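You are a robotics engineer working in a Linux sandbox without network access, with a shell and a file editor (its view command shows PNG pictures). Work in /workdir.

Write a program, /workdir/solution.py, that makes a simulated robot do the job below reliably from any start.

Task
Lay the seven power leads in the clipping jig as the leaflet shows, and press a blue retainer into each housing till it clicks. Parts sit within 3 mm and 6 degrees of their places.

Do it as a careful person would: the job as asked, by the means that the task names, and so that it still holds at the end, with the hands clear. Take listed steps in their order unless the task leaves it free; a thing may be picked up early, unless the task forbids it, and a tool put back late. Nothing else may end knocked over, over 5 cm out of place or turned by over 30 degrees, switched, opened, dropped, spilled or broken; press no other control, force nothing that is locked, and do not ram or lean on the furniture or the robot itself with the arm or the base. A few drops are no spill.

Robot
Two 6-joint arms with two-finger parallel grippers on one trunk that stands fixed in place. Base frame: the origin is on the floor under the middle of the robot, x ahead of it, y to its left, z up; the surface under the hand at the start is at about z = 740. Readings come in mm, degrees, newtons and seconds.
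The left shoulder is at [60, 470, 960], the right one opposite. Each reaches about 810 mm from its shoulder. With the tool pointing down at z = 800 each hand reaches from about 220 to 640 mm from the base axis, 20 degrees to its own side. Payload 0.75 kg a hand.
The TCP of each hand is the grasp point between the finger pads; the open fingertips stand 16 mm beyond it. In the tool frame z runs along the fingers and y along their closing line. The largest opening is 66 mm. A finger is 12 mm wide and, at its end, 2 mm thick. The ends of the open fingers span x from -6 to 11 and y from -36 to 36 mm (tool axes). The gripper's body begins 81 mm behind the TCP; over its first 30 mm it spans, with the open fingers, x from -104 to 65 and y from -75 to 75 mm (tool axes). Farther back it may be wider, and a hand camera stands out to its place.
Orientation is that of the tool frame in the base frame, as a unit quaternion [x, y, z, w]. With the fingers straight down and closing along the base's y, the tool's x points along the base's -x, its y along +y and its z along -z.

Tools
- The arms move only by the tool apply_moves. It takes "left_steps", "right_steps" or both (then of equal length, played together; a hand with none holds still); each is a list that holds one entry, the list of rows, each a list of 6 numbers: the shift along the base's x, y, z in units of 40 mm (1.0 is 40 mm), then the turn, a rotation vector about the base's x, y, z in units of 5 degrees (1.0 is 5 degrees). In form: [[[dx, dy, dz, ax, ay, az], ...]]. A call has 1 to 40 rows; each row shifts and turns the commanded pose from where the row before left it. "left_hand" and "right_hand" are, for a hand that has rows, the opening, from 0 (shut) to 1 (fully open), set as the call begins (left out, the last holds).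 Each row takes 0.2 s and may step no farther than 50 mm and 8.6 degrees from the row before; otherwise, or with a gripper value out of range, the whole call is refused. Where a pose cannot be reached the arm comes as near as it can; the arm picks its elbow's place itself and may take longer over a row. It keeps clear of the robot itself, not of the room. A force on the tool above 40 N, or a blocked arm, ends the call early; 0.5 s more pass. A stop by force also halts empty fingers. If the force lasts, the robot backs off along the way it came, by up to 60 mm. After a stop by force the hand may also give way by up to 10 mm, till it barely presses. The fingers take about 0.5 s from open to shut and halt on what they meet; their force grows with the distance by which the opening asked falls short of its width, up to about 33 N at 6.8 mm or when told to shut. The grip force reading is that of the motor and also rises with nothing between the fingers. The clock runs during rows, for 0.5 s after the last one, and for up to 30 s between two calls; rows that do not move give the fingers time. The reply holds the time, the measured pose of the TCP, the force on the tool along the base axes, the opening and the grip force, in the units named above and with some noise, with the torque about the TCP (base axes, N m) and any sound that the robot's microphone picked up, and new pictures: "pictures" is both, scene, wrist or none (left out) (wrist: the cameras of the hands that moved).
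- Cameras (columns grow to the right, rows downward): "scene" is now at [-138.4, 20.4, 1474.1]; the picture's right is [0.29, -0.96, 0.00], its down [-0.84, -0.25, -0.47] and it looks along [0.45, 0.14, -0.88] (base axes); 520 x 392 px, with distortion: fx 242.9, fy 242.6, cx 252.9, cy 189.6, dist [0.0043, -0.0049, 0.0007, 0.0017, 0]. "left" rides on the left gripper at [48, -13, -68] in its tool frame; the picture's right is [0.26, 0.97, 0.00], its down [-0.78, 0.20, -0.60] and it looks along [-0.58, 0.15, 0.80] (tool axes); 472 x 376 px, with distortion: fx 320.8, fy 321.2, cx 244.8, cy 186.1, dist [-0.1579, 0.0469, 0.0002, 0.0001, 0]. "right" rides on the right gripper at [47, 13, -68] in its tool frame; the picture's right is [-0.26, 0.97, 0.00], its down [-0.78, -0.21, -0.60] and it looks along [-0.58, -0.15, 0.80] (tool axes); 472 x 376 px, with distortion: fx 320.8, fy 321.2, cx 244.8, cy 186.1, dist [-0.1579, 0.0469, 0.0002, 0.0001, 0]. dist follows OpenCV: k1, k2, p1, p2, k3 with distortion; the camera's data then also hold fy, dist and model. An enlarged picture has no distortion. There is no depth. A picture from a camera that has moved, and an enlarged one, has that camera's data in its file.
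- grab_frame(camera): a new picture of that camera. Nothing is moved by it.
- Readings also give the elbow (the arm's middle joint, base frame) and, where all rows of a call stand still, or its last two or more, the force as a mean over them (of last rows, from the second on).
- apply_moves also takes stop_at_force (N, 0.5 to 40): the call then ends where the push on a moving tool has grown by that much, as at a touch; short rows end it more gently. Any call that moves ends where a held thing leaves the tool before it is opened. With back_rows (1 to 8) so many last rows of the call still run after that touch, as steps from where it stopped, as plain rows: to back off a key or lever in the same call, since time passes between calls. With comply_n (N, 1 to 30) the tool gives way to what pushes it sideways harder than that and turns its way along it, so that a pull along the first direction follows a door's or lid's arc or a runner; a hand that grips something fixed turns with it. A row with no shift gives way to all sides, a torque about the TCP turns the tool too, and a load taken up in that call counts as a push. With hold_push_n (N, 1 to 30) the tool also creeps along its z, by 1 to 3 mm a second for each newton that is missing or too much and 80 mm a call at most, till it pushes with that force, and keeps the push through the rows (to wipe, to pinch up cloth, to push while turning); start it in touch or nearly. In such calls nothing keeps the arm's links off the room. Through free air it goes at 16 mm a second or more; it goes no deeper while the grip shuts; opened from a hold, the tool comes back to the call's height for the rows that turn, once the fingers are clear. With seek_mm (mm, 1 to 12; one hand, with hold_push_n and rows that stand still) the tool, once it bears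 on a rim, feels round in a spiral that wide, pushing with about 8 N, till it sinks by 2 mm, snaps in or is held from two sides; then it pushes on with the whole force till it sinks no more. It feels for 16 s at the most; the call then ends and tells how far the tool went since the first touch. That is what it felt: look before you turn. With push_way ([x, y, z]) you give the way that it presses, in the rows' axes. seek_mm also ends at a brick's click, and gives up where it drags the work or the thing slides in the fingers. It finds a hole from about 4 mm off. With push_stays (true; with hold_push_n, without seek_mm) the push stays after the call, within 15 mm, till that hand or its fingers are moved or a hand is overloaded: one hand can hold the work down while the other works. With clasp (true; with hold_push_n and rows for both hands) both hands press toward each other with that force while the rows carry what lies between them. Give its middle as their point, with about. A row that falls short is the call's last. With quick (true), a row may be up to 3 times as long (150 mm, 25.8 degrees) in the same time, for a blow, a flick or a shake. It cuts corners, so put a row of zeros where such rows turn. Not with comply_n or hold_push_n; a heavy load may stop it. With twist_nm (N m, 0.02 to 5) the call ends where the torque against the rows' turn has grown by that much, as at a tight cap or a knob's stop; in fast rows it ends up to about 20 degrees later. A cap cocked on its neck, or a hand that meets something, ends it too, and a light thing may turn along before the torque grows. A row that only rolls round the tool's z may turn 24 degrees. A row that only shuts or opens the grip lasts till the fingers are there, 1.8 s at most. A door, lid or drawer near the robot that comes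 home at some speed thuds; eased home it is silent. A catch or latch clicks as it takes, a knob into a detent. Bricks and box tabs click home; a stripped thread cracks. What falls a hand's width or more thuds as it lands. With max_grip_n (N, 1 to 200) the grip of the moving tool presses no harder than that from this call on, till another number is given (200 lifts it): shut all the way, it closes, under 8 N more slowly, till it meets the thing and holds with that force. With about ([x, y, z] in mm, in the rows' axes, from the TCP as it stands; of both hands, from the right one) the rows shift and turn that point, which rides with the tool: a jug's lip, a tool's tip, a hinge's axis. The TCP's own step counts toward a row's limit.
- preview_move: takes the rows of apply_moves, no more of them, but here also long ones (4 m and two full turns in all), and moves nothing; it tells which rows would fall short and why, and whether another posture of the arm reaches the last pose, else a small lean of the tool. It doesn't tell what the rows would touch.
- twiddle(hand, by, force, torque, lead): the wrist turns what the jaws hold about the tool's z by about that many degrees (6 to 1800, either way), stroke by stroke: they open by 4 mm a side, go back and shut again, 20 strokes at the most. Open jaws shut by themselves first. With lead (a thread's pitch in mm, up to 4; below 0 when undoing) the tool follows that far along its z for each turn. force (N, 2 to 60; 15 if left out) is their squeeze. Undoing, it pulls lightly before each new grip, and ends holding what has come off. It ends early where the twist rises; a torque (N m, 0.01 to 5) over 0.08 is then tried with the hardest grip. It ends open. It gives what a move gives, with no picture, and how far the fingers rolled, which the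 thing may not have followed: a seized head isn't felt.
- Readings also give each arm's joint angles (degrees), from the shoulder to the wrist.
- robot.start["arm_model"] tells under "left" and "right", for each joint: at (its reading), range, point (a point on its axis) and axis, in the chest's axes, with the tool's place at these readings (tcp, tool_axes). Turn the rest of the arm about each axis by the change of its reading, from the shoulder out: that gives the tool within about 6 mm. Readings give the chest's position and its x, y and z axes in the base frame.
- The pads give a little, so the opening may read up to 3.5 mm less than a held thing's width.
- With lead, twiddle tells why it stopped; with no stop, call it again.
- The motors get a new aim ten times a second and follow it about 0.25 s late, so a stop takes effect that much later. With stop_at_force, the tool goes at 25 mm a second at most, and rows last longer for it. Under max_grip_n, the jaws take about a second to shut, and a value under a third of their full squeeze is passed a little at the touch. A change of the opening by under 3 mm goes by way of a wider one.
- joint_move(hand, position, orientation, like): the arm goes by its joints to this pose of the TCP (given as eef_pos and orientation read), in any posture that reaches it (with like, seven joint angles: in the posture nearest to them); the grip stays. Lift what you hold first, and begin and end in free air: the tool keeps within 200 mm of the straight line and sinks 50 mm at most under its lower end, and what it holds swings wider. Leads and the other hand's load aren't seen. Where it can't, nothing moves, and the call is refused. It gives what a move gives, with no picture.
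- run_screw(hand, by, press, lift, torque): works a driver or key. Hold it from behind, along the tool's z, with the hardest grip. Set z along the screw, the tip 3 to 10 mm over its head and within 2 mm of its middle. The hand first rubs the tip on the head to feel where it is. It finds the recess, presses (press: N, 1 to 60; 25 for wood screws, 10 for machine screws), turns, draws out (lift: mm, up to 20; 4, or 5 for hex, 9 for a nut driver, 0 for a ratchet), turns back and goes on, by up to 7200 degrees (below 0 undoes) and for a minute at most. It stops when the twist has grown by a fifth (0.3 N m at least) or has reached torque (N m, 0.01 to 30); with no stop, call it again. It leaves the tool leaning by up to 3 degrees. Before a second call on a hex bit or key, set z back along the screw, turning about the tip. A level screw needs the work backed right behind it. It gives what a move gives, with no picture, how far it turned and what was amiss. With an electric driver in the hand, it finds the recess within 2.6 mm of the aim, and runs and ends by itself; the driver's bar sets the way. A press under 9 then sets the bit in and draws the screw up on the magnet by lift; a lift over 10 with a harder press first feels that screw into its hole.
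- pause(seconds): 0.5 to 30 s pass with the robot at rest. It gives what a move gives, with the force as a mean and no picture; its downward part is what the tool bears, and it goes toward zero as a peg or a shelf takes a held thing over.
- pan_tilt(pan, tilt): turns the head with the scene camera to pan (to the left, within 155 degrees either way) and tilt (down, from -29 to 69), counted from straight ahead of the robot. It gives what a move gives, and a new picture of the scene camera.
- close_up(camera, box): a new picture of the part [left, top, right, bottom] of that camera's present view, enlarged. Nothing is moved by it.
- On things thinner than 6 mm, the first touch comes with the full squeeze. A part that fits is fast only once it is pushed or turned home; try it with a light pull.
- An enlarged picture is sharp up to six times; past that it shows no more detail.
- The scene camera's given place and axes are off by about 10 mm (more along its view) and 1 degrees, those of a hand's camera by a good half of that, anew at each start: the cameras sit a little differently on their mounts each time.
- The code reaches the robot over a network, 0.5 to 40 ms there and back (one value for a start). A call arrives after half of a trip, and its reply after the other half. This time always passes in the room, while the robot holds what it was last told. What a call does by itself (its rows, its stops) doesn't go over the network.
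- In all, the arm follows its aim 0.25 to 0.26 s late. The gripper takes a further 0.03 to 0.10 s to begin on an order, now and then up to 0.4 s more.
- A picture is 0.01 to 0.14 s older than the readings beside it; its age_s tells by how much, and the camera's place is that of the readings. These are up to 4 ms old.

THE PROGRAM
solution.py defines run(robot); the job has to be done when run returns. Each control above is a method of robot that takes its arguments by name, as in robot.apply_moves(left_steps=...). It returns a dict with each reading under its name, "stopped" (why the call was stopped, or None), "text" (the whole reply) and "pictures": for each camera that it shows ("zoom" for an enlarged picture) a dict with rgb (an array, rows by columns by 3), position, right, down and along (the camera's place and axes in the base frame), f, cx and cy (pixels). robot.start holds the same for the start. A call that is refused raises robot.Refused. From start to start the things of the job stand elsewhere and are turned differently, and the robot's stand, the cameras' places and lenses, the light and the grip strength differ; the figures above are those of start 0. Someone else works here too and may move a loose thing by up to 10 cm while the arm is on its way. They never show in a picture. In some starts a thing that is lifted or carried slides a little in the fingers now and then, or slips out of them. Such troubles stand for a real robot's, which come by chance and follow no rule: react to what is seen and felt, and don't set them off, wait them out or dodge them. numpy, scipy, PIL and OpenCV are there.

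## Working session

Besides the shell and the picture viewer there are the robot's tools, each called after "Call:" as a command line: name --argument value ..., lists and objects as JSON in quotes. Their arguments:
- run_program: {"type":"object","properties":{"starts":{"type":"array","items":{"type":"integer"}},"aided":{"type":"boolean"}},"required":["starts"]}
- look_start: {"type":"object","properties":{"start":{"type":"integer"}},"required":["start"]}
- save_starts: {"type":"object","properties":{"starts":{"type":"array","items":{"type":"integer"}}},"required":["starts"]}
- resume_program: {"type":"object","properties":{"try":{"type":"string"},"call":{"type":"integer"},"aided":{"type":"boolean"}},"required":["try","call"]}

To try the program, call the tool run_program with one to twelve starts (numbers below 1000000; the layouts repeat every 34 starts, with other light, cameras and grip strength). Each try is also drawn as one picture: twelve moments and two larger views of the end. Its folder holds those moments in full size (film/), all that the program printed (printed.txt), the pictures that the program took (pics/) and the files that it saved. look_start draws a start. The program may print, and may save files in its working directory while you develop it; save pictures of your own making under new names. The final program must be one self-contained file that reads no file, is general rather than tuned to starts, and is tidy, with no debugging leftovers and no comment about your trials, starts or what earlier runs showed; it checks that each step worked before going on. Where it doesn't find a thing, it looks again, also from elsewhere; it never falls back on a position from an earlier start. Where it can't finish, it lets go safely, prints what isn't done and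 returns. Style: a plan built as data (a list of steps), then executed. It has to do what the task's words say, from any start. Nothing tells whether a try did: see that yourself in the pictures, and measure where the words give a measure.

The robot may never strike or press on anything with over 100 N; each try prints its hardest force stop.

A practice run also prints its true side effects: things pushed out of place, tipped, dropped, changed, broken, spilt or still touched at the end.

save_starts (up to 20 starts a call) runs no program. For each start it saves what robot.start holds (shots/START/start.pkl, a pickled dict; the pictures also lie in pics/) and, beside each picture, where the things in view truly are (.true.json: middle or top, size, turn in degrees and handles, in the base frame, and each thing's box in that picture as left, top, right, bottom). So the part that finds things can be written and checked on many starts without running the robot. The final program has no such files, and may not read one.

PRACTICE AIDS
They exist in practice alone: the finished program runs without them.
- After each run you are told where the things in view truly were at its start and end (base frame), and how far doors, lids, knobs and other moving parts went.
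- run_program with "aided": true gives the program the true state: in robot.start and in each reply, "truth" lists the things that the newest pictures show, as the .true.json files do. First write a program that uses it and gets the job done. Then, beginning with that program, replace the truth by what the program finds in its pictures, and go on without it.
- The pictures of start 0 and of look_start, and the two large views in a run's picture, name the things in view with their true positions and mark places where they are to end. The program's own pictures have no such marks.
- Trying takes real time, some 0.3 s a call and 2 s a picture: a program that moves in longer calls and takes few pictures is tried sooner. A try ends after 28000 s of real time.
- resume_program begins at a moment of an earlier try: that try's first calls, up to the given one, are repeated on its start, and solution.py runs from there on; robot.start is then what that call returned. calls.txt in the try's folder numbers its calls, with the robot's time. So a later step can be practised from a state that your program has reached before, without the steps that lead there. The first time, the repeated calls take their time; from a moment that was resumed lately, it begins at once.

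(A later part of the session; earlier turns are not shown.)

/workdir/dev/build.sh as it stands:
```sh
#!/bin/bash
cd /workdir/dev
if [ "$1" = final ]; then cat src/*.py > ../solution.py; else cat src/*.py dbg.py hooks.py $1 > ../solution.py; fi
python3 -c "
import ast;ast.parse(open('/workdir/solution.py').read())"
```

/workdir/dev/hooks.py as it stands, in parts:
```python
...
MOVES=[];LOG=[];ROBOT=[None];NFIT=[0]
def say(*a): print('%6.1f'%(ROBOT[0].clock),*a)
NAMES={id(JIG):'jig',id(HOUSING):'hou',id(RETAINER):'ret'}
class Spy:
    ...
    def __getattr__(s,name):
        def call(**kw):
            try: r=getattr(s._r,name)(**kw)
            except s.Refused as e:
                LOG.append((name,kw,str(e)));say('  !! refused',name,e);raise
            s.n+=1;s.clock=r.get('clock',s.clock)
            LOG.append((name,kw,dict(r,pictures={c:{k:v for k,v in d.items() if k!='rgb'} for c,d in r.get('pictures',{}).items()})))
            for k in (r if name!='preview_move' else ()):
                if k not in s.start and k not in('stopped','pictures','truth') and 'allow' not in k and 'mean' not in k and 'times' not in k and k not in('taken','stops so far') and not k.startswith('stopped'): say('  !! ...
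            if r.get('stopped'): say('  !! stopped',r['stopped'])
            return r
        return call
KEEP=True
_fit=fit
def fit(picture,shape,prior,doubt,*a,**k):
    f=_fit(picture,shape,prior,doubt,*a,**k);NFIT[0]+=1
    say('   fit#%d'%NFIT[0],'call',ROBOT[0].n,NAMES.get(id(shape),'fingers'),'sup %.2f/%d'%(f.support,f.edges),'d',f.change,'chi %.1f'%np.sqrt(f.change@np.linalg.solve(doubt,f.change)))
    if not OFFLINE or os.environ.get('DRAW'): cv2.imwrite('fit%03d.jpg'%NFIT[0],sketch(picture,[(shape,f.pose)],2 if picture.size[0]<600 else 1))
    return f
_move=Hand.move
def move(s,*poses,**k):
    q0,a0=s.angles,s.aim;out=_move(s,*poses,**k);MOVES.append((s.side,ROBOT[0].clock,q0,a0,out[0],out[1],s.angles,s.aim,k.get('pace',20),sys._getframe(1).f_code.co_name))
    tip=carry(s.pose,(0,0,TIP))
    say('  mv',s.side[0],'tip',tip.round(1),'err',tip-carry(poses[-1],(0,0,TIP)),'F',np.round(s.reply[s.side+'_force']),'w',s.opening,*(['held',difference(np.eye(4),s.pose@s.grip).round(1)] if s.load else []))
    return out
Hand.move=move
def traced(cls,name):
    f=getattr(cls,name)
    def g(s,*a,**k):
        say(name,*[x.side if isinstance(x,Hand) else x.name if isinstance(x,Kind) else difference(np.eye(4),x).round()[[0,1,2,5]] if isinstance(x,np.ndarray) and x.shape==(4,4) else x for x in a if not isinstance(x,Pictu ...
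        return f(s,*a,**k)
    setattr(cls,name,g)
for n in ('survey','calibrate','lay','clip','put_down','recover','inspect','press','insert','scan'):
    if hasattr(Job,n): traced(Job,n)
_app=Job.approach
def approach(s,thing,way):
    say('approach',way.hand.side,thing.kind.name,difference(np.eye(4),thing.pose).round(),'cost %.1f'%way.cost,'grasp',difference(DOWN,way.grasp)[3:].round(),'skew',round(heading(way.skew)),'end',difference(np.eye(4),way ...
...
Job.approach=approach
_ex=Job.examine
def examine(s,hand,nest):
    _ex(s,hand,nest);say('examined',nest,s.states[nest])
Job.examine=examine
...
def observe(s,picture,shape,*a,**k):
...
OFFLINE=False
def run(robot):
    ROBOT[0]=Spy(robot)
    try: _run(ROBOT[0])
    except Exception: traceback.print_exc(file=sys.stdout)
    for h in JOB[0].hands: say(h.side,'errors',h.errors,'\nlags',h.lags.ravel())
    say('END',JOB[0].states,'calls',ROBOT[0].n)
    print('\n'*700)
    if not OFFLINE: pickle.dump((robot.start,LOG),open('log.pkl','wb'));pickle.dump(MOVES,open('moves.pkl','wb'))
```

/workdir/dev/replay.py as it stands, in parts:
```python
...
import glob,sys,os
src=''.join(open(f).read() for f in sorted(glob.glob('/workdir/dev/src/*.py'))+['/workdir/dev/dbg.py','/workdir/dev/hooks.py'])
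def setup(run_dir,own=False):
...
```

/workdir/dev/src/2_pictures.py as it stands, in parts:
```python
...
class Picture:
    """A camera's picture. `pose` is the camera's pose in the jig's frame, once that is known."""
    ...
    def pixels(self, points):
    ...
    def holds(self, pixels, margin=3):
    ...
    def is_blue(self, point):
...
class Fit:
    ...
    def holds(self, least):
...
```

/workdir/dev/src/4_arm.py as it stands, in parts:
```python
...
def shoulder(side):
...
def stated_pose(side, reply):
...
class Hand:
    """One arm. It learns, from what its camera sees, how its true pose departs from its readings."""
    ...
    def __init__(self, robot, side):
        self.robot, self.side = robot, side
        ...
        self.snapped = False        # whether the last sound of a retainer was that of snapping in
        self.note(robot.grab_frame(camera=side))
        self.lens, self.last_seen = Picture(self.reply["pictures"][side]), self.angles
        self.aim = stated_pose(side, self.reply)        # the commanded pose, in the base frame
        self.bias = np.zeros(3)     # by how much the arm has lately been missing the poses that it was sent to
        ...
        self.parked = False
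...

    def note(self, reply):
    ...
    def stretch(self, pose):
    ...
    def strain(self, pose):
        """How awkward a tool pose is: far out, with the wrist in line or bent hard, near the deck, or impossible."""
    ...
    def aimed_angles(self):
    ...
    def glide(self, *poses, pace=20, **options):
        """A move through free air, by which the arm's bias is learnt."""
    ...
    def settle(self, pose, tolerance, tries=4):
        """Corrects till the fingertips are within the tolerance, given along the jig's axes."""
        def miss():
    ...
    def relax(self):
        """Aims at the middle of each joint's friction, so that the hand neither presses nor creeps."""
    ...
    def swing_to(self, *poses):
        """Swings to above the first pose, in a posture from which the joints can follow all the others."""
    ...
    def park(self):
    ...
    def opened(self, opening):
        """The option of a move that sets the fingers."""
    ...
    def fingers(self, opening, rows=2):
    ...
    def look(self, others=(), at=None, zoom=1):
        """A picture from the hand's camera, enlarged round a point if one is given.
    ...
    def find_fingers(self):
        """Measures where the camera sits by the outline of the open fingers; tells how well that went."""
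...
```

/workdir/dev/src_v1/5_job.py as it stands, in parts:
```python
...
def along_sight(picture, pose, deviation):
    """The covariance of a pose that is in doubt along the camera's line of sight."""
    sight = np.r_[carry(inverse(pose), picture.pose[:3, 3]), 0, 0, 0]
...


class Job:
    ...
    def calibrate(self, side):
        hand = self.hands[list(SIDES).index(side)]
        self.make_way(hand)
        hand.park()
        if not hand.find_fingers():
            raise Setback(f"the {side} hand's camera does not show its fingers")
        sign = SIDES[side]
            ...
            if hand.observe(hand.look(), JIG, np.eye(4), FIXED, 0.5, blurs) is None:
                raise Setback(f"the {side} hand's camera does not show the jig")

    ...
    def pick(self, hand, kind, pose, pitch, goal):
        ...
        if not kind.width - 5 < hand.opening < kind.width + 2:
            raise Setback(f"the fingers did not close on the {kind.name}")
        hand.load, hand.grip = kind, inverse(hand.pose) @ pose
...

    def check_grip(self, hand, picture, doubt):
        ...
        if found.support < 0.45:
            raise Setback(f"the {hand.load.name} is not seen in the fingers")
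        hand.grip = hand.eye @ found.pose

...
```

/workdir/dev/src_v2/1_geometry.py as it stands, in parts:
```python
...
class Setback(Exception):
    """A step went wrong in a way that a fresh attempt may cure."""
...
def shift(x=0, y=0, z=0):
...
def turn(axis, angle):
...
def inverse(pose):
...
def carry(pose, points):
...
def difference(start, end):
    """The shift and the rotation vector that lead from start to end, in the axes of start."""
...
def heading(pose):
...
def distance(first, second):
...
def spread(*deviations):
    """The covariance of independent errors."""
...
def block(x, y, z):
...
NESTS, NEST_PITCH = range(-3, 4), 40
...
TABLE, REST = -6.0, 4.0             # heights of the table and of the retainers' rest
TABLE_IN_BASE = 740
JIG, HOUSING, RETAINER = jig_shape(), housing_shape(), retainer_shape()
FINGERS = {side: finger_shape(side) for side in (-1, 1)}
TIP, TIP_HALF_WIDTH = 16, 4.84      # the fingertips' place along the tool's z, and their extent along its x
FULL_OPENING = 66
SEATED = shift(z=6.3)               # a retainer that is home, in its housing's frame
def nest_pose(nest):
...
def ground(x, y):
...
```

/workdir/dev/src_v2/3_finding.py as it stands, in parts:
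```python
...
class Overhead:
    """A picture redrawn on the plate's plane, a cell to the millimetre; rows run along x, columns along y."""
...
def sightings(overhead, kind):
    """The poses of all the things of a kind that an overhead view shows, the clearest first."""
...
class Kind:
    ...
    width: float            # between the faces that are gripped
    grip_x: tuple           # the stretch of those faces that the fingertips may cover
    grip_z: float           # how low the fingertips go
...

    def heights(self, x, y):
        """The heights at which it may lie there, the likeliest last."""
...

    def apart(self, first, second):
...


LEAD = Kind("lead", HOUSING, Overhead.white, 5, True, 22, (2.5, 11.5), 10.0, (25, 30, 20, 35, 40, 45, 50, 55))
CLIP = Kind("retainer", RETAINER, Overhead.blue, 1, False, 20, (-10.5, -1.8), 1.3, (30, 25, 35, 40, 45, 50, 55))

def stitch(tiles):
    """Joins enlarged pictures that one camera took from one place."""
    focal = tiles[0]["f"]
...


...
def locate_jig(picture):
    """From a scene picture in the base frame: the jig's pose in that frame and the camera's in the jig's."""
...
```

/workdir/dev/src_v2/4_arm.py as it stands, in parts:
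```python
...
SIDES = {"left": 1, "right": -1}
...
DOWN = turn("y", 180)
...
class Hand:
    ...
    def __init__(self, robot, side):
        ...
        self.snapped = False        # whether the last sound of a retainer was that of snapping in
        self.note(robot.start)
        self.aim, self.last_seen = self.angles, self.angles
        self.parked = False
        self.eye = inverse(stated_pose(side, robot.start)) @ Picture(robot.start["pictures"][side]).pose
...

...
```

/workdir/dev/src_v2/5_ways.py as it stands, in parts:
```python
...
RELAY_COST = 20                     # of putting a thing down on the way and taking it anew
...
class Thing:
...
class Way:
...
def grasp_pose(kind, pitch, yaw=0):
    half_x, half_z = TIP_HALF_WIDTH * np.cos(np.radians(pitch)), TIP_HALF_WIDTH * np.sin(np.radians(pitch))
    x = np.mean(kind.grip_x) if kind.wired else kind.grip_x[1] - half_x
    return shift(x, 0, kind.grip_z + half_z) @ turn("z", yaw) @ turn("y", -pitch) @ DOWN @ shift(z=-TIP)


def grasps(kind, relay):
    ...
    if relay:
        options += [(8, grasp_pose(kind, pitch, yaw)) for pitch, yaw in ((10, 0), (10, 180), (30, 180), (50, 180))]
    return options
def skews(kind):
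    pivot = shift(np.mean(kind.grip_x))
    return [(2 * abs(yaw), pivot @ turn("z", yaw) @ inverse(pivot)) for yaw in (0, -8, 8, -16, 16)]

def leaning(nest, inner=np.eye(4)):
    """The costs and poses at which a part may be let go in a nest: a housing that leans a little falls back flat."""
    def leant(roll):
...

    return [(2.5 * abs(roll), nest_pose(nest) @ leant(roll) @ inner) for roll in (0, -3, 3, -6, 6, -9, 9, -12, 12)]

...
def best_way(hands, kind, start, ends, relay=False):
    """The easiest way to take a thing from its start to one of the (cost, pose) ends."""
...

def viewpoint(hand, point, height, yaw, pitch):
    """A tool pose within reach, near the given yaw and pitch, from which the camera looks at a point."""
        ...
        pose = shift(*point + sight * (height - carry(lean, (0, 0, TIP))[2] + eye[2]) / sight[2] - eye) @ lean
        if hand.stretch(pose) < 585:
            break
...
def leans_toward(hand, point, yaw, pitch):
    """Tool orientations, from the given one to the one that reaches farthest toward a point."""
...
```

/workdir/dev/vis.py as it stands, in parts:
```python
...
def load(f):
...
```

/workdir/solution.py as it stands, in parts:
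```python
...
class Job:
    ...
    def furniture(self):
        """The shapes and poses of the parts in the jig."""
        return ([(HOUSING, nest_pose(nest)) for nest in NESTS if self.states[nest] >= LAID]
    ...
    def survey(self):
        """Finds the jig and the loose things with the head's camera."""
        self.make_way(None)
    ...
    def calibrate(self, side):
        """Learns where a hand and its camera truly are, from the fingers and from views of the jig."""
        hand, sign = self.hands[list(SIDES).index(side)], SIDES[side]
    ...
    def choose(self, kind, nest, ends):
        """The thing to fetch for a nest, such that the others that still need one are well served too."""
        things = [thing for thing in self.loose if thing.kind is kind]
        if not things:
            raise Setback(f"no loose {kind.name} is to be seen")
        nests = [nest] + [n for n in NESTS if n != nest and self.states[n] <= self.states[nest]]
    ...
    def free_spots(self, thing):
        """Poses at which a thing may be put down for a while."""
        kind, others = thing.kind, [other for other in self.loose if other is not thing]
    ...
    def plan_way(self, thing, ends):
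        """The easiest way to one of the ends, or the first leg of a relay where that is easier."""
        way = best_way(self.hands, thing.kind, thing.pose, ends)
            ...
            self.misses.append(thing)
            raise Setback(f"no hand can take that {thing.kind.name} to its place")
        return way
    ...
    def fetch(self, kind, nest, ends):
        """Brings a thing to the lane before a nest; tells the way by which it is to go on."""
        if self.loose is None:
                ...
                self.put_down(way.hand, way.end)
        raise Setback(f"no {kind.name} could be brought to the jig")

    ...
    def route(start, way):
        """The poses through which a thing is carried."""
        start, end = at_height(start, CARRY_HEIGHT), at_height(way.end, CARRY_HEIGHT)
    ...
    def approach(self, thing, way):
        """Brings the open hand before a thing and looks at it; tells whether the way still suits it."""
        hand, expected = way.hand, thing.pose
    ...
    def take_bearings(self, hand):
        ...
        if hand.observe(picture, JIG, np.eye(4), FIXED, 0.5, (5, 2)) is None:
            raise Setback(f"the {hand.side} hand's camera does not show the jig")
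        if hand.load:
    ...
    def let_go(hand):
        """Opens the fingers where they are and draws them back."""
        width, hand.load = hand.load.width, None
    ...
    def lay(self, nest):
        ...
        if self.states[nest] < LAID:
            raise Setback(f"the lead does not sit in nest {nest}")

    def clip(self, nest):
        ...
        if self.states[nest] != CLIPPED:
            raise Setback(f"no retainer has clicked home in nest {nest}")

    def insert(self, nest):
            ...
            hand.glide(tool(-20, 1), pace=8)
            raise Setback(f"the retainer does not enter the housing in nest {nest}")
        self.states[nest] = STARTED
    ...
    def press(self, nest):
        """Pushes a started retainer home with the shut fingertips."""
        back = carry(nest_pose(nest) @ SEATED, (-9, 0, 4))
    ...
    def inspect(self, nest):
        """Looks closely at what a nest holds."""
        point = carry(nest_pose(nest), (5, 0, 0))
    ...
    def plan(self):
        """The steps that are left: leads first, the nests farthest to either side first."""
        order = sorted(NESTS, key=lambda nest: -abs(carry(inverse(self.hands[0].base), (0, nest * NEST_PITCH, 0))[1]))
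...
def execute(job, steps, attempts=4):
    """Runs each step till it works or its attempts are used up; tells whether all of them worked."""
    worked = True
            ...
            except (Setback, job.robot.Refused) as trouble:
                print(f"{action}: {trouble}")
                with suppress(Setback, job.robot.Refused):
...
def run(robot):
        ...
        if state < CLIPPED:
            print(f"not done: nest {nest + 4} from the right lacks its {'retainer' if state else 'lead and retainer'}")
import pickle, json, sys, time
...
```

```bash
cd /workdir/dev; python3 - <<'E'
import pickle
start,log=pickle.load(open('/workdir/runs/016_start5/log.pkl','rb'))
for n,k,r in log:
    if n=='grab_frame': print(list(r)); break
for n,k,r in log:
    if n=='close_up': print(list(r),r['pictures']); break
E
python3 - <<'E'
p='/workdir/dev/src/3_finding.py';s=open(p).read()
a=s.index("    grip_x: tuple");b=s.index("    def heights(")
s=s[:a]+'''    grip_x: float           # where the fingertips' front corners go
    grip_z: float           # how low the fingertips go
    pitches: tuple          # the tool's forward leans that suit it, the best first
    zoom: float             # of the pictures in which it is measured
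    seat: np.ndarray        # its last pose, in the frame of a housing in its nest

'''+s[b:]
a=s.index('LEAD = Kind(');b=s.index('def stitch(')
s=s[:a]+'''LEAD = Kind("lead", HOUSING, Overhead.white, 5, True, 22, 11.3, 10.0, (25, 30, 20, 35, 40, 45, 50, 10, 55), 2, np.eye(4))
CLIP = Kind("retainer", RETAINER, Overhead.blue, 1, False, 20, -2.4, 1.5, (30, 25, 35, 20, 40, 45, 50, 10, 3, 55), 3, SEATED)


'''+s[b:]
open(p,'w').write(s)

p='/workdir/dev/src/5_ways.py';s=open(p).read()
s=s.replace('''    x = np.mean(kind.grip_x) if kind.wired else kind.grip_x[1] - half_x
''','''    x = kind.grip_x - half_x - max(0, 20 - pitch) / 12        # upright fingers overhang their tips
''')
s=s.replace("pivot = shift(np.mean(kind.grip_x))","pivot = shift(kind.grip_x - TIP_HALF_WIDTH)")
s=s.replace('''def leaning(nest, inner=np.eye(4)):''','''def leaning(kind, nest):''').replace("@ leant(roll) @ inner)","@ leant(roll) @ kind.seat)")
s=s.replace('''def viewpoint(''','''def standoff(hand, pose, gap):
    """A pose that is drawn back from a grasp: along the fingers, or upward where there is no room behind them."""
    cramped = hand.strain(pose @ shift(z=-20)) > hand.strain(shift(z=20) @ pose) + 3
    return shift(z=0.8 * gap) @ pose if cramped else pose @ shift(z=-gap)


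def viewpoint(''')
s=s.replace("if hand.stretch(pose) < 585:","if hand.stretch(pose) < 580:")
s=s.replace("[(8, grasp_pose(kind, pitch, yaw)) for pitch, yaw in ((10, 0), (10, 180), (30, 180), (50, 180))]","[(8, grasp_pose(kind, pitch, 180)) for pitch in (10, 30, 50)]")
open(p,'w').write(s)
E
cat > src/6_job.py <<'E'


# ---------------------------------------------------------------- the job

EMPTY, LAID, STARTED, CLIPPED = range(4)        # a nest's states; started: its retainer is in, but has not clicked
CARRY_HEIGHT = 28                   # of a carried thing's underside
LANE = -85                          # things are carried to their nests along this x, over the flat plate
PRONGS = np.array([12, 0, 4])       # the middle of a retainer's tips
FIXED = spread(0.05, 0.05, 0.05, 0.02, 0.02, 0.02)
IN_A_NEST = spread(0.5, 0.4, 0.1, 0.2, 0.2, 1)
NEAR_A_NEST = spread(1.5, 1, 1.5, 4, 4, 2)
IN_A_HOUSING = spread(4, 0.4, 0.4, 1, 2, 2)
IN_THE_FINGERS = spread(2.5, 0.4, 2.5, 1.5, 8, 1.5)
ANYHOW = spread(3, 3, 1.5, 8, 8, 6)
LYING_FLAT = spread(1.5, 1.5, 1.5, 0.5, 0.5, 2)
LOOKOUTS = ((-90, 0), (-220, 0), (-200, 220), (-30, 270), (-200, -220), (-30, -270), (100, 250), (100, -250))


def at_height(pose, height):
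    return shift(z=height - pose[2, 3]) @ pose


def levelled(pose):
    return shift(*pose[:3, 3]) @ turn("z", heading(pose))


def tilt(pose):
    return np.degrees(np.arccos(pose[2, 2].clip(-1, 1)))


def along_sight(picture, pose, deviation):
    """The covariance of a pose that is in doubt along the camera's line of sight."""
    sight = np.r_[carry(inverse(pose), picture.pose[:3, 3]), 0, 0, 0]
    return np.outer(sight, sight) * deviation ** 2 / (sight @ sight)


class Job:
    def __init__(self, robot):
        self.robot = robot
        self.hands = [Hand(robot, side) for side in SIDES]
        self.scene_pose = None
        self.states = dict.fromkeys(NESTS, EMPTY)
        self.loose = None           # the things that lie about; None while a survey is due
        self.taken = []             # the things as they lay when they were picked up
        self.misses = []            # where a thing was expected and not found

    def furniture(self):
        """The shapes and poses of the parts in the jig."""
        return ([(HOUSING, nest_pose(nest)) for nest in NESTS if self.states[nest] >= LAID]
                + [(RETAINER, nest_pose(nest) @ SEATED) for nest in NESTS if self.states[nest] >= STARTED])

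    def make_way(self, hand):
        for other in self.hands:
            if other is not hand:
                other.park()

    def nearer_hand(self, point):
        return min(self.hands, key=lambda hand: np.linalg.norm(carry(hand.base, shoulder(hand.side)) - point))

    # ---- finding things

    def survey(self):
        """Finds the jig and the loose things with the head's camera."""
        self.make_way(None)
        wide = Picture(self.robot.pan_tilt(pan=3, tilt=50)["pictures"]["scene"])
        middle = np.rint(wide.pixels(carry(inverse(wide.pose), (450, 70, TABLE_IN_BASE)))).astype(int).tolist()
        corners = product(range(middle[0] - 165, middle[0] + 150, 108), (middle[1] - 81, middle[1]))
        picture = stitch([self.robot.close_up(camera="scene", box=[u, v, u + 112, v + 84])["pictures"]["zoom"]
                          for u, v in corners])
        if self.scene_pose is None:
            jig, self.scene_pose = locate_jig(picture)
            for hand in self.hands:
                hand.base = inverse(jig)
        picture.pose, self.loose = self.scene_pose, []
        self.take_stock(Overhead(picture, (-380, 270), (-450, 450)))

    def scan(self, kind):
        """Looks for a thing that the head's camera does not show, with the hands' cameras."""
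        for x, y in LOOKOUTS:
            if not self.stock(kind):
                hand = self.nearer_hand((x, y, 0))
                self.make_way(hand)
                hand.swing_to(viewpoint(hand, (x, y, 0), 170, 0, 0))
                hand.fingers(FULL_OPENING)
                self.take_stock(Overhead(hand.look(), (x - 140, x + 140), (y - 180, y + 180)))

    def take_stock(self, overhead):
        for kind in (LEAD, CLIP):
            known = [pose for shape, pose in self.furniture() if shape is kind.shape] + [t.pose for t in self.stock(kind)]
            for score, pose in sightings(overhead, kind):
                misses = sum(miss.kind is kind and kind.apart(pose, miss.pose) < 12 for miss in self.misses)
                if misses < 3 and all(kind.apart(pose, other) > 17 for other in known):
                    self.loose.append(Thing(kind, pose, 60 * max(0, 0.7 - score) + 30 * misses))

    def stock(self, kind):
        if self.loose is None:
            self.survey()
        return [thing for thing in self.loose if thing.kind is kind]

    def strays(self, kind, nest):
        """The loose things that lie at or on their place in a nest."""
        return [thing for thing in self.stock(kind) if kind.apart(thing.pose, nest_pose(nest) @ kind.seat) < 26]

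    def calibrate(self, side):
        """Learns where a hand and its camera truly are, from the fingers and from views of the jig."""
        hand, sign = self.hands[list(SIDES).index(side)], SIDES[side]
        self.make_way(None)
        hand.fingers(FULL_OPENING)
        if not hand.find_fingers():
            raise Setback(f"the {side} hand's camera does not show its fingers")
        for height, y, yaw, pitch, blurs in ((190, 40, 0, 10, (15, 9, 5, 2)), (100, 110, -15, 20, (9, 5, 2)),
                                             (90, 30, 20, 35, (5, 2)), (80, 80, 0, 30, (5, 2))):
            hand.swing_to(viewpoint(hand, (-30, sign * y, 0), height, yaw * sign, pitch))
            hand.fingers(FULL_OPENING, rows=1)
            if hand.observe(hand.look(), JIG, np.eye(4), FIXED, 0.5, blurs) is None:
                raise Setback(f"the {side} hand's camera does not show the jig")

    def spot(self, hand, thing):
        """Finds a thing that lies near its expected place with the hand's camera."""
        kind, picture = thing.kind, hand.look(self.furniture())
        x, y, _ = carry(thing.pose, kind.shape.middle)
        guesses = [pose for _, pose in sightings(Overhead(picture, (x - 70, x + 70), (y - 70, y + 70)), kind)
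                   if kind.apart(pose, thing.pose) < 25] + [thing.pose]
        fits = [fit(picture, kind.shape, inverse(picture.pose) @ pose, ANYHOW + along_sight(picture, pose, 6), (5, 2))
                for pose in guesses]
        self.measure(hand, thing, picture.pose @ max(fits, key=lambda found: found.holds(0.5) * found.support).pose)

    def measure(self, hand, thing, expected):
        """Sets a thing's pose by an enlarged picture."""
        shape = thing.kind.shape
        picture = hand.look(self.furniture(), carry(expected, shape.middle), thing.kind.zoom)
        back, depth = inverse(picture.pose), along_sight(picture, expected, 3)
        found = fit(picture, shape, back @ expected, ANYHOW / 4 + depth, (5, 2))
        if tilt(picture.pose @ found.pose) < 6:
            found = fit(picture, shape, back @ levelled(picture.pose @ found.pose), LYING_FLAT + depth)
        if not found.holds(0.6):
            self.misses.append(thing)
            raise Setback(f"the {thing.kind.name} is not where it was seen")
        thing.pose = picture.pose @ found.pose

    # ---- choosing what to fetch, and how

    def choose(self, kind, nest):
        """The thing to fetch for a nest, such that the others that still need one are well served too."""
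        self.scan(kind)
        things = self.strays(kind, nest) or self.stock(kind)
        if not things:
            raise Setback(f"no loose {kind.name} is to be seen")
        costs = []
        for n in [nest] + [n for n in NESTS if n != nest and self.states[n] <= self.states[nest]]:
            ends = leaning(kind, n)
            limit = best_way(self.hands, kind, ends[0][1] @ shift(-60), ends).cost + RELAY_COST
            costs.append([min(best_way(self.hands, kind, thing.pose, ends).cost, limit, 500) + thing.cost
                          + (distance(thing.pose, nest_pose(n)) / 120) ** 2 - 1000 * (n == nest)
                          - 100 * (thing in self.strays(kind, n)) for thing in things])
        return things[linear_sum_assignment(costs)[1][0]]

    def free_spots(self, thing):
        """Poses at which a thing may be put down for a while."""
        kind, others = thing.kind, [other for other in self.loose if other is not thing]
        vacated = [at_height(levelled(gone.pose), TABLE) for gone in self.taken
                   if gone.kind is LEAD and ground(*gone.pose[:2, 3]) == TABLE]
        if kind is LEAD:
            spots = vacated + [shift(LANE, y) for y in range(-120, 121, 10)
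                               if all(abs(y - n * NEST_PITCH) > 35 for n in NESTS if self.states[n] >= LAID)]
        else:
            spots = [shift(*pose[:3, 3]) @ turn("z", yaw) for pose in vacated for yaw in range(-60, 61, 30)]
        return [spot for spot in spots if all(kind.apart(spot, other.pose) > 50 for other in others)]

    def plan_way(self, thing, ends):
        """The easiest way to one of the ends, or the first leg of a relay where that is easier."""
        way = best_way(self.hands, thing.kind, thing.pose, ends)
        if way.cost > RELAY_COST:
            spots = sorted(((best_way(self.hands, thing.kind, spot, ends).cost + RELAY_COST, spot)
                            for spot in self.free_spots(thing)), key=lambda spot: spot[0])
            if spots:
                way = min(way, best_way(self.hands, thing.kind, thing.pose, spots, relay=True), key=lambda way: way.cost)
        if way.cost == np.inf:
            self.misses.append(thing)
            raise Setback(f"no hand can take that {thing.kind.name} to its place")
        return way

    # ---- handling things

    def fetch(self, kind, nest):
        """Brings a thing to the lane before a nest; tells the way by which it is to go on."""
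        for _ in range(6):
            thing = self.choose(kind, nest)
            way = self.plan_way(thing, leaning(kind, nest))
            if self.approach(thing, way):
                self.pick(thing, way)
                way.hand.glide(*(pose @ inverse(way.hand.grip) for pose in self.route(thing.pose, way)))
                if not way.relay:
                    return way
                self.put_down(way.hand, way.end)
                self.loose.append(Thing(kind, way.end))
        raise Setback(f"no {kind.name} could be brought to the jig")

    @staticmethod
    def route(start, way):
        """The poses through which a thing is carried."""
        start, end = at_height(start, CARRY_HEIGHT), at_height(way.end, CARRY_HEIGHT)
        return [start, shift(min(0, LANE - start[0, 3])) @ start, end if way.relay else shift(LANE - end[0, 3]) @ end]

    def approach(self, thing, way):
        """Brings the open hand before a thing and looks at it; tells whether the way still suits it."""
        hand, expected = way.hand, thing.pose @ way.skew
        self.make_way(hand)
        view = standoff(hand, expected @ way.grasp, 45)
        hand.swing_to(view, *(pose @ way.grasp for pose in self.route(expected, way) + [way.end]))
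        hand.glide(view, **hand.opened(53))
        self.spot(hand, thing)
        return (hand.strain(thing.pose @ way.skew @ way.grasp) < hand.strain(expected @ way.grasp) + 10
                and np.linalg.norm(difference(expected, thing.pose @ way.skew)[3:]) < 25)

    def pick(self, thing, way):
        hand, kind = way.hand, thing.kind

        def grasp():
            pose = thing.pose @ way.skew @ way.grasp
            tips = carry(pose, block((-TIP_HALF_WIDTH, TIP_HALF_WIDTH), (-16, 16), (TIP,)))
            floor = carry(thing.pose, np.vstack(kind.shape.parts))[:, 2].min()
            return shift(z=max(0, floor + 1 - tips[:, 2].min())) @ pose

        hand.glide(standoff(hand, grasp(), 15), pace=10, **hand.opened(kind.width + 10))
        self.measure(hand, thing, thing.pose)
        hand.glide(shift(z=0.5) @ grasp(), pace=5)
        hand.settle(grasp(), (1.2, 1.5, 1.2))
        hand.load, hand.grip = kind, inverse(hand.pose) @ thing.pose @ way.skew
        self.loose.remove(thing)
        self.taken.append(thing)
        hand.fingers(0, rows=4)
        if not hand.holding:
            raise Setback(f"the fingers did not close on the {kind.name}")
        hand.glide(shift(z=CARRY_HEIGHT - thing.pose[2, 3]) @ hand.pose, pace=10)
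        self.check_grip(hand)

    def check_grip(self, hand):
        """Measures how the load sits in the fingers, which hold it square and in their middle."""
        across = np.sign(hand.grip[1, 1])
        pitch = np.degrees(np.arctan2(-hand.grip[2, 0], hand.grip[0, 0]))
        hand.grip = shift(hand.grip[0, 3], 0, hand.grip[2, 3]) @ turn("y", pitch) @ turn("x", 90 - 90 * across)
        picture = hand.look(self.furniture(), carry(hand.pose @ hand.grip, hand.load.shape.middle), hand.load.zoom)
        found = fit(picture, hand.load.shape, inverse(hand.eye) @ hand.grip, IN_THE_FINGERS, (5, 2))
        if not hand.holding or not found.holds(0.5):
            raise Setback(f"the {hand.load.name} is not seen in the fingers")
        hand.grip = hand.eye @ found.pose
        return picture

    def take_bearings(self, hand):
        if hand.observe(hand.look(self.furniture()), JIG, np.eye(4), FIXED, 0.5, (5, 2)) is None:
            raise Setback(f"the {hand.side} hand's camera does not show the jig")

    def put_down(self, hand, pose):
        hand.glide(shift(z=12) @ pose @ inverse(hand.grip), pace=10)
        self.check_grip(hand)
        hand.move(shift(z=-0.5) @ pose @ inverse(hand.grip), pace=3)
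        hand.relax()
        self.let_go(hand)

    @staticmethod
    def let_go(hand):
        """Opens the fingers where they are and draws them back."""
        width, hand.load = hand.load.width, None
        hand.fingers(width + 14, rows=3)
        hand.glide(standoff(hand, hand.pose, 40), pace=10)

    # ---- the steps

    def lay(self, nest):
        """Sees to it that a lead lies in a nest."""
        if self.states[nest] == EMPTY and self.strays(LEAD, nest):
            self.inspect(nest)
        if self.states[nest] == EMPTY:
            self.lower(nest)
        if self.states[nest] == EMPTY:
            raise Setback(f"the lead does not sit in nest {nest}")

    def lower(self, nest):
        way = self.fetch(LEAD, nest)
        hand = way.hand

        def tool(x, z):
            return shift(x, 0, z) @ way.end @ inverse(hand.grip)

        hand.glide(tool(-10, 20), pace=15)
        self.take_bearings(hand)
        self.check_grip(hand)
        hand.glide(tool(-4, 12), pace=8)
        for _ in range(4):
            hand.settle(tool(-0.6, 9), (1, 1, 1.5))
            hand.move(tool(-0.3, -1.5), pace=3)
            if (hand.pose @ hand.grip - way.end)[2, 3] < 1.5:
                break
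        hand.relax()
        self.let_go(hand)
        self.examine(hand, nest, LAID)

    def clip(self, nest):
        """Sees to it that the housing in a nest has a retainer that has clicked home."""
        if self.states[nest] == STARTED or self.states[nest] == LAID and self.strays(CLIP, nest):
            self.inspect(nest)
        if self.states[nest] == LAID:
            self.insert(nest)
        if self.states[nest] == STARTED:
            self.press(nest)
        if self.states[nest] != CLIPPED:
            raise Setback(f"no retainer has clicked home in nest {nest}")

    def insert(self, nest):
        way = self.fetch(CLIP, nest)
        hand, seat = way.hand, way.end
        self.take_bearings(hand)
        self.check_grip(hand)
        hand.snapped = False
        for y, z in ((0, 0), (0, 0), (0, 0.9), (0, -0.9), (0.9, 0), (-0.9, 0)):
            hand.glide(seat @ shift(-42, 0, 4) @ inverse(hand.grip), pace=10)
            hand.glide(seat @ shift(-27, y, z) @ inverse(hand.grip), pace=4)
            self.take_bearings(hand)
            hand.observe(self.check_grip(hand), HOUSING, nest_pose(nest), IN_A_NEST, 0.5)
            if self.creep(hand, carry(hand.grip, PRONGS), seat @ shift(*PRONGS + (0, y, z))) > -6:
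                break
        else:
            hand.glide(seat @ shift(-27, 0, 4) @ inverse(hand.grip), pace=8)
            raise Setback(f"the retainer does not enter the housing in nest {nest}")
        self.states[nest] = STARTED
        self.push_home(hand)
        self.let_go(hand)
        self.examine(hand, nest, CLIPPED if hand.snapped else STARTED)

    def press(self, nest):
        """Pushes a started retainer home with the shut fingertips."""
        back = carry(nest_pose(nest) @ SEATED, (-9, 0, 4))
        hand, corner = self.nearer_hand(back), np.array([-TIP_HALF_WIDTH, 0, TIP])
        poses = [shift(*back) @ lean @ shift(*-corner) for lean in leans_toward(hand, back, 0, 35)]
        pose = min(poses[:14], key=lambda pose: hand.strain(shift(3) @ pose) + abs(heading(pose @ DOWN)) / 5)
        self.make_way(hand)
        hand.swing_to(shift(-35, 0, 30) @ pose, pose)
        hand.glide(shift(-35, 0, 30) @ pose)
        self.take_bearings(hand)
        hand.glide(shift(-35, 0, 4) @ pose, pace=8, **hand.opened(0))
        hand.glide(shift(-20) @ pose, pace=4)
        hand.snapped = False
        self.creep(hand, corner, shift(*back))
        self.push_home(hand)
        hand.move(shift(-10) @ pose, shift(-20, 0, 35) @ pose, pace=10)
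        self.examine(hand, nest, CLIPPED)

    @staticmethod
    def creep(hand, point, goal):
        """Steers a point of the tool along the goal's x axis till it is there or held up; tells how far it got."""
        misses = [carry(inverse(goal) @ hand.pose, point)]
        for _ in range(20):
            x, y, z = misses[-1]
            if x > 1 or hand.snapped or len(misses) > 3 and x < misses[-3][0] + 1.2:
                break
            gain = 0.6 if x < -11 else 0
            hand.nudge(goal[:3, :3] @ (2, -gain * y, -gain * z))
            misses.append(carry(inverse(goal) @ hand.pose, point))
        return misses[-1][0]

    @staticmethod
    def push_home(hand):
        """Pushes ever harder till the click, then slackens without drawing back."""
        slack = hand.aimed_angles()
        for force in (2, 4, 6, 8, 10, 13):
            hand.lean(slack, (force, 0, 0))
            if hand.snapped:
                break
        hand.lean(slack, (0, 0, 0))

    def inspect(self, nest):
        """Looks closely at what a nest holds."""
        point = carry(nest_pose(nest), (5, 0, 0))
        hand = self.nearer_hand(point)
        pose = viewpoint(hand, point, 45, 0, 25)
        self.make_way(hand)
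        if hand.parked or distance(hand.pose, pose) > 100:
            hand.swing_to(pose)
        hand.move(pose)
        self.examine(hand, nest, self.states[nest])

    def examine(self, hand, nest, expected):
        """Sets a nest's state by pictures from where the hand is."""
        hand.fingers(53)
        self.take_bearings(hand)
        picture, state = hand.look(self.furniture(), carry(nest_pose(nest), (8, 0, 10)), 2), EMPTY
        housing = fit(picture, HOUSING, inverse(picture.pose) @ nest_pose(nest), NEAR_A_NEST, (5, 2))
        if housing.holds(0.55) and (np.abs(housing.change) < (2, 1.5, 1.8, 4, 4, 4)).all():
            state = LAID
            picture.screens.append((HOUSING, housing.pose))
            retainer = fit(picture, RETAINER, housing.pose @ SEATED, IN_A_HOUSING, (5, 2))
            if retainer.holds(0.5) and retainer.change[0] > -10 and picture.is_blue(carry(retainer.pose, (-6, 0, 8))):
                state = CLIPPED if expected == CLIPPED and retainer.change[0] > -1.2 else STARTED
        if min(state, STARTED) != min(expected, STARTED):
            self.loose = None
        self.states[nest] = state

    # ---- setbacks

    def recover(self):
        """Frees both hands after a setback: a held thing is put back where it came from, unless it is in place."""
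        self.loose = None
        for hand in self.hands:
            if hand.holding:
                pose, origin = hand.pose @ hand.grip, self.taken[-1].pose
                if all(distance(pose, nest_pose(nest) @ hand.load.seat) > 8 for nest in NESTS):
                    hand.move(*(at_height(at, CARRY_HEIGHT) @ inverse(hand.grip) for at in (pose, origin)))
                    hand.move(origin @ inverse(hand.grip), pace=5)
                    hand.relax()
            if hand.load:
                self.let_go(hand)

    def plan(self):
        """The steps that are left: leads first, the nests farthest to either side first."""
        order = sorted(NESTS, key=lambda nest: -abs(carry(inverse(self.hands[0].base), (0, nest * NEST_PITCH, 0))[1]))
        across = sorted(NESTS, reverse=order[-1] > order[0])
        return ([("lay", nest) for nest in order if self.states[nest] < LAID]
                + [("clip", nest) for nest in across if self.states[nest] < CLIPPED]
                + [("inspect", nest) for nest in across[::-1]])


PREPARATION = [("survey",), ("calibrate", "right"), ("calibrate", "left")]


def execute(job, steps, attempts=4):
    """Runs each step till it works or its attempts are used up; tells whether all of them worked."""
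    worked = True
    for action, *arguments in steps:
        for _ in range(attempts):
            try:
                getattr(job, action)(*arguments)
                break
            except (Setback, job.robot.Refused) as trouble:
                print(f"{action}: {trouble}")
                with suppress(Setback, job.robot.Refused):
                    job.recover()
        else:
            worked = False
    return worked


def run(robot):
    job = Job(robot)
    if execute(job, PREPARATION):
        for _ in range(3):
            if min(job.states.values()) < CLIPPED:
                execute(job, job.plan())
    execute(job, [("make_way", None)])
    for nest, state in job.states.items():
        if state < CLIPPED:
            print(f"not done: nest {nest + 4} from the right lacks its {'retainer' if state else 'lead and retainer'}")
E
python3 - <<'E'
p='/workdir/dev/hooks.py';s=open(p).read()
a=s.index("_move=Hand.move");b=s.index("def traced(")
s=s[:a]+'''_move=Hand.move
def held(s): return ['held',difference(np.eye(4),s.pose@s.grip).round(1)] if s.load else []
def move(s,*poses,**k):
    out=_move(s,*poses,**k)
    tip=carry(s.pose,(0,0,TIP))
    say('  mv',s.side[0],'tip',tip.round(1),'err',(tip-carry(poses[-1],(0,0,TIP))).round(1),'b',s.bias.round(1),'F',np.round(s.reply[s.side+'_force']),'w',s.opening,*held(s))
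    return out
Hand.move=move
_nudge=Hand.nudge
def nudge(s,step):
    _nudge(s,step);say('  nudge',np.round(step,1),'tip',carry(s.pose,(0,0,TIP)).round(1),'F',np.round(s.reply[s.side+'_force']),*held(s))
Hand.nudge=nudge
_lean=Hand.lean
def lean(s,slack,force):
    _lean(s,slack,force);say('  lean',force[0],'tip',carry(s.pose,(0,0,TIP)).round(1),'F',np.round(s.reply[s.side+'_force']),*held(s))
Hand.lean=lean
'''+s[b:]
s=s.replace('''def examine(s,hand,nest):
    _ex(s,hand,nest);say('examined',nest,s.states[nest])''','''def examine(s,hand,nest,expected):
    _ex(s,hand,nest,expected);say('examined',nest,s.states[nest],'' if s.states[nest]==expected else 'EXPECTED %d'%expected)''')
s=s.replace("'put_down','recover','inspect','press','insert','scan'","'put_down','recover','inspect','press','insert'")
s=s.replace("_ex=Job.examine",'''_me=Job.measure
def measure(s,hand,thing,e):
    _me(s,hand,thing,e);say('   measured',difference(np.eye(4),thing.pose))
Job.measure=measure
_ex=Job.examine''')
s=s.replace(",'\\nlags',h.lags.ravel())",")")
s=s.replace("    if not OFFLINE or os.environ.get('DRAW'):","    MOVES.append((NFIT[0],ROBOT[0].n,NAMES.get(id(shape),'fingers'),picture.pose,f.pose,prior,picture.grain,[(NAMES.get(id(x),1 if x is FINGERS[1] else -1),T) for x,T in picture.screens],sys._getframe(1).f_code.co_name,f.support))\n    if not OFFLINE or os.environ.get('DRAW'):")
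s=s.replace("'moves.pkl'","'fits.pkl'")
s=s.replace("if k not in s.start and k not in","if k not in KEYS and k not in").replace("KEEP=True","KEYS={'clock','text','chest position','chest axes','head pan, tilt'}|{h+'_'+k for h in SIDES for k in('eef_pos','orientation','force','torque','gripper_width','grasp_force','joint angles','elbow')}")
s=s.replace("and not k.startswith('stopped')","and not k.startswith('stop')")
open(p,'w').write(s)
E
cat > x_short.py <<'E'
def _run(robot):
    job=Job(robot)
    execute(job,PREPARATION)
    plan=job.plan()
    lays=[s for s in plan if s[0]=='lay'];lays=[lays[0],lays[3]]
    execute(job,lays+[('clip',n) for _,n in lays]+[('inspect',n) for _,n in lays],attempts=2)
E
./build.sh x_short.py; cat hooks.py | head -30
```

```text
['stopped', 'text', 'taken', 'pictures']
['stopped', 'text', '4.62 times; it has an f, cx and cy of its own', 'pictures'] {'zoom': {'position': array([-120.4,    4.5, 1490.6]), 'right': array([ 0.0519, -0.9987,  0.    ]), 'down': array([-0.7649, -0.0397, -0.643 ]), 'along': array([ 0.6421,  0.0334, -0.7659]), 'f': 1106.4, 'cx': 805.8, 'cy': 323.9, 'age_s': 0.035}}

# ======== development hooks
import os, traceback, functools
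MOVES=[];LOG=[];ROBOT=[None];NFIT=[0]
def say(*a): print('%6.1f'%(ROBOT[0].clock),*a)
NAMES={id(JIG):'jig',id(HOUSING):'hou',id(RETAINER):'ret'}
class Spy:
    def __init__(s,r): s._r=r;s.start=r.start;s.Refused=r.Refused;s.clock=0;s.n=0
    def __getattr__(s,name):
        def call(**kw):
            try: r=getattr(s._r,name)(**kw)
            except s.Refused as e:
                LOG.append((name,kw,str(e)));say('  !! refused',name,e);raise
            s.n+=1;s.clock=r.get('clock',s.clock)
            LOG.append((name,kw,dict(r,pictures={c:{k:v for k,v in d.items() if k!='rgb'} for c,d in r.get('pictures',{}).items()})))
            for k in (r if name!='preview_move' else ()):
                if k not in KEYS and k not in('stopped','pictures','truth') and 'allow' not in k and 'mean' not in k and 'times' not in k and k not in('taken','stops so far') and not k.startswith('stop'): say('  !!',k,r[k])
            if r.get('stopped'): say('  !! stopped',r['stopped'])
            return r
        return call
KEYS={'clock','text','chest position','chest axes','head pan, tilt'}|{h+'_'+k for h in SIDES for k in('eef_pos','orientation','force','torque','gripper_width','grasp_force','joint angles','elbow')}
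_fit=fit
def fit(picture,shape,prior,doubt,*a,**k):
    f=_fit(picture,shape,prior,doubt,*a,**k);NFIT[0]+=1
    say('   fit#%d'%NFIT[0],'call',ROBOT[0].n,NAMES.get(id(shape),'fingers'),'sup %.2f/%d'%(f.support,f.edges),'d',f.change,'chi %.1f'%np.sqrt(f.change@np.linalg.solve(doubt,f.change)))
    MOVES.append((NFIT[0],ROBOT[0].n,NAMES.get(id(shape),'fingers'),picture.pose,f.pose,prior,picture.grain,[(NAMES.get(id(x),1 if x is FINGERS[1] else -1),T) for x,T in picture.screens],sys._getframe(1).f_code.co_name,f.support))
    if not OFFLINE or os.environ.get('DRAW'): cv2.imwrite('fit%03d.jpg'%NFIT[0],sketch(picture,[(shape,f.pose)],2 if picture.size[0]<600 else 1))
    return f
_move=Hand.move
def held(s): return ['held',difference(np.eye(4),s.pose@s.grip).round(1)] if s.load else []
```

```bash
cd /workdir/dev; python3 - <<'E'
p='src/4_arm.py';s=open(p).read()
s=s.replace('''        self.note(robot.grab_frame(camera=side))
        self.lens, self.last_seen = Picture(self.reply["pictures"][side]), self.angles
''','''        self.note(robot.start)
        self.lens, self.last_seen = Picture(robot.start["pictures"][side]), self.angles
''')
open(p,'w').write(s)
p='hooks.py';s=open(p).read()
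s=s.replace('''    ROBOT[0]=Spy(robot)
''','''    ROBOT[0]=Spy(robot)
    if not OFFLINE and robot.start.get('clock')!=0:
        ROBOT[0].start=dict(robot.pause(seconds=0.5),pictures={h:robot.grab_frame(camera=h)['pictures'][h] for h in SIDES})
''').replace("pickle.dump((robot.start,LOG)","pickle.dump((ROBOT[0].start,LOG)")
open(p,'w').write(s)
E
./build.sh x_short.py; cd ..; python3 - <<'E'
import sys,pickle,numpy as np
sys.path.insert(0,'/workdir/dev')
import replay
g=replay.setup('',False);globals().update(g)
start,log=pickle.load(open('runs/016_start5/log.pkl','rb'))
mount={h:inverse(stated_pose(h,start))@Picture(start['pictures'][h]).pose for h in SIDES}
last=start;D=[]
for n,k,r in log[:700]:
    if isinstance(r,str): continue
    if 'clock' in r: last=r
    if n=='grab_frame':
        h=k['camera'];d=r['pictures'][h];P=Picture(dict(d,rgb=np.zeros((4,4,3)))).pose@inverse(mount[h])
        D.append(difference(stated_pose(h,last),P))
D=np.array(D);print(np.percentile(np.linalg.norm(D[:,:3],axis=1),(50,80,95,100)),np.percentile(np.linalg.norm(D[:,3:],axis=1),(50,80,95,100)))
E
```

```text
[0.6  0.77 0.94 1.96] [0.11 0.15 0.19 0.24]
```

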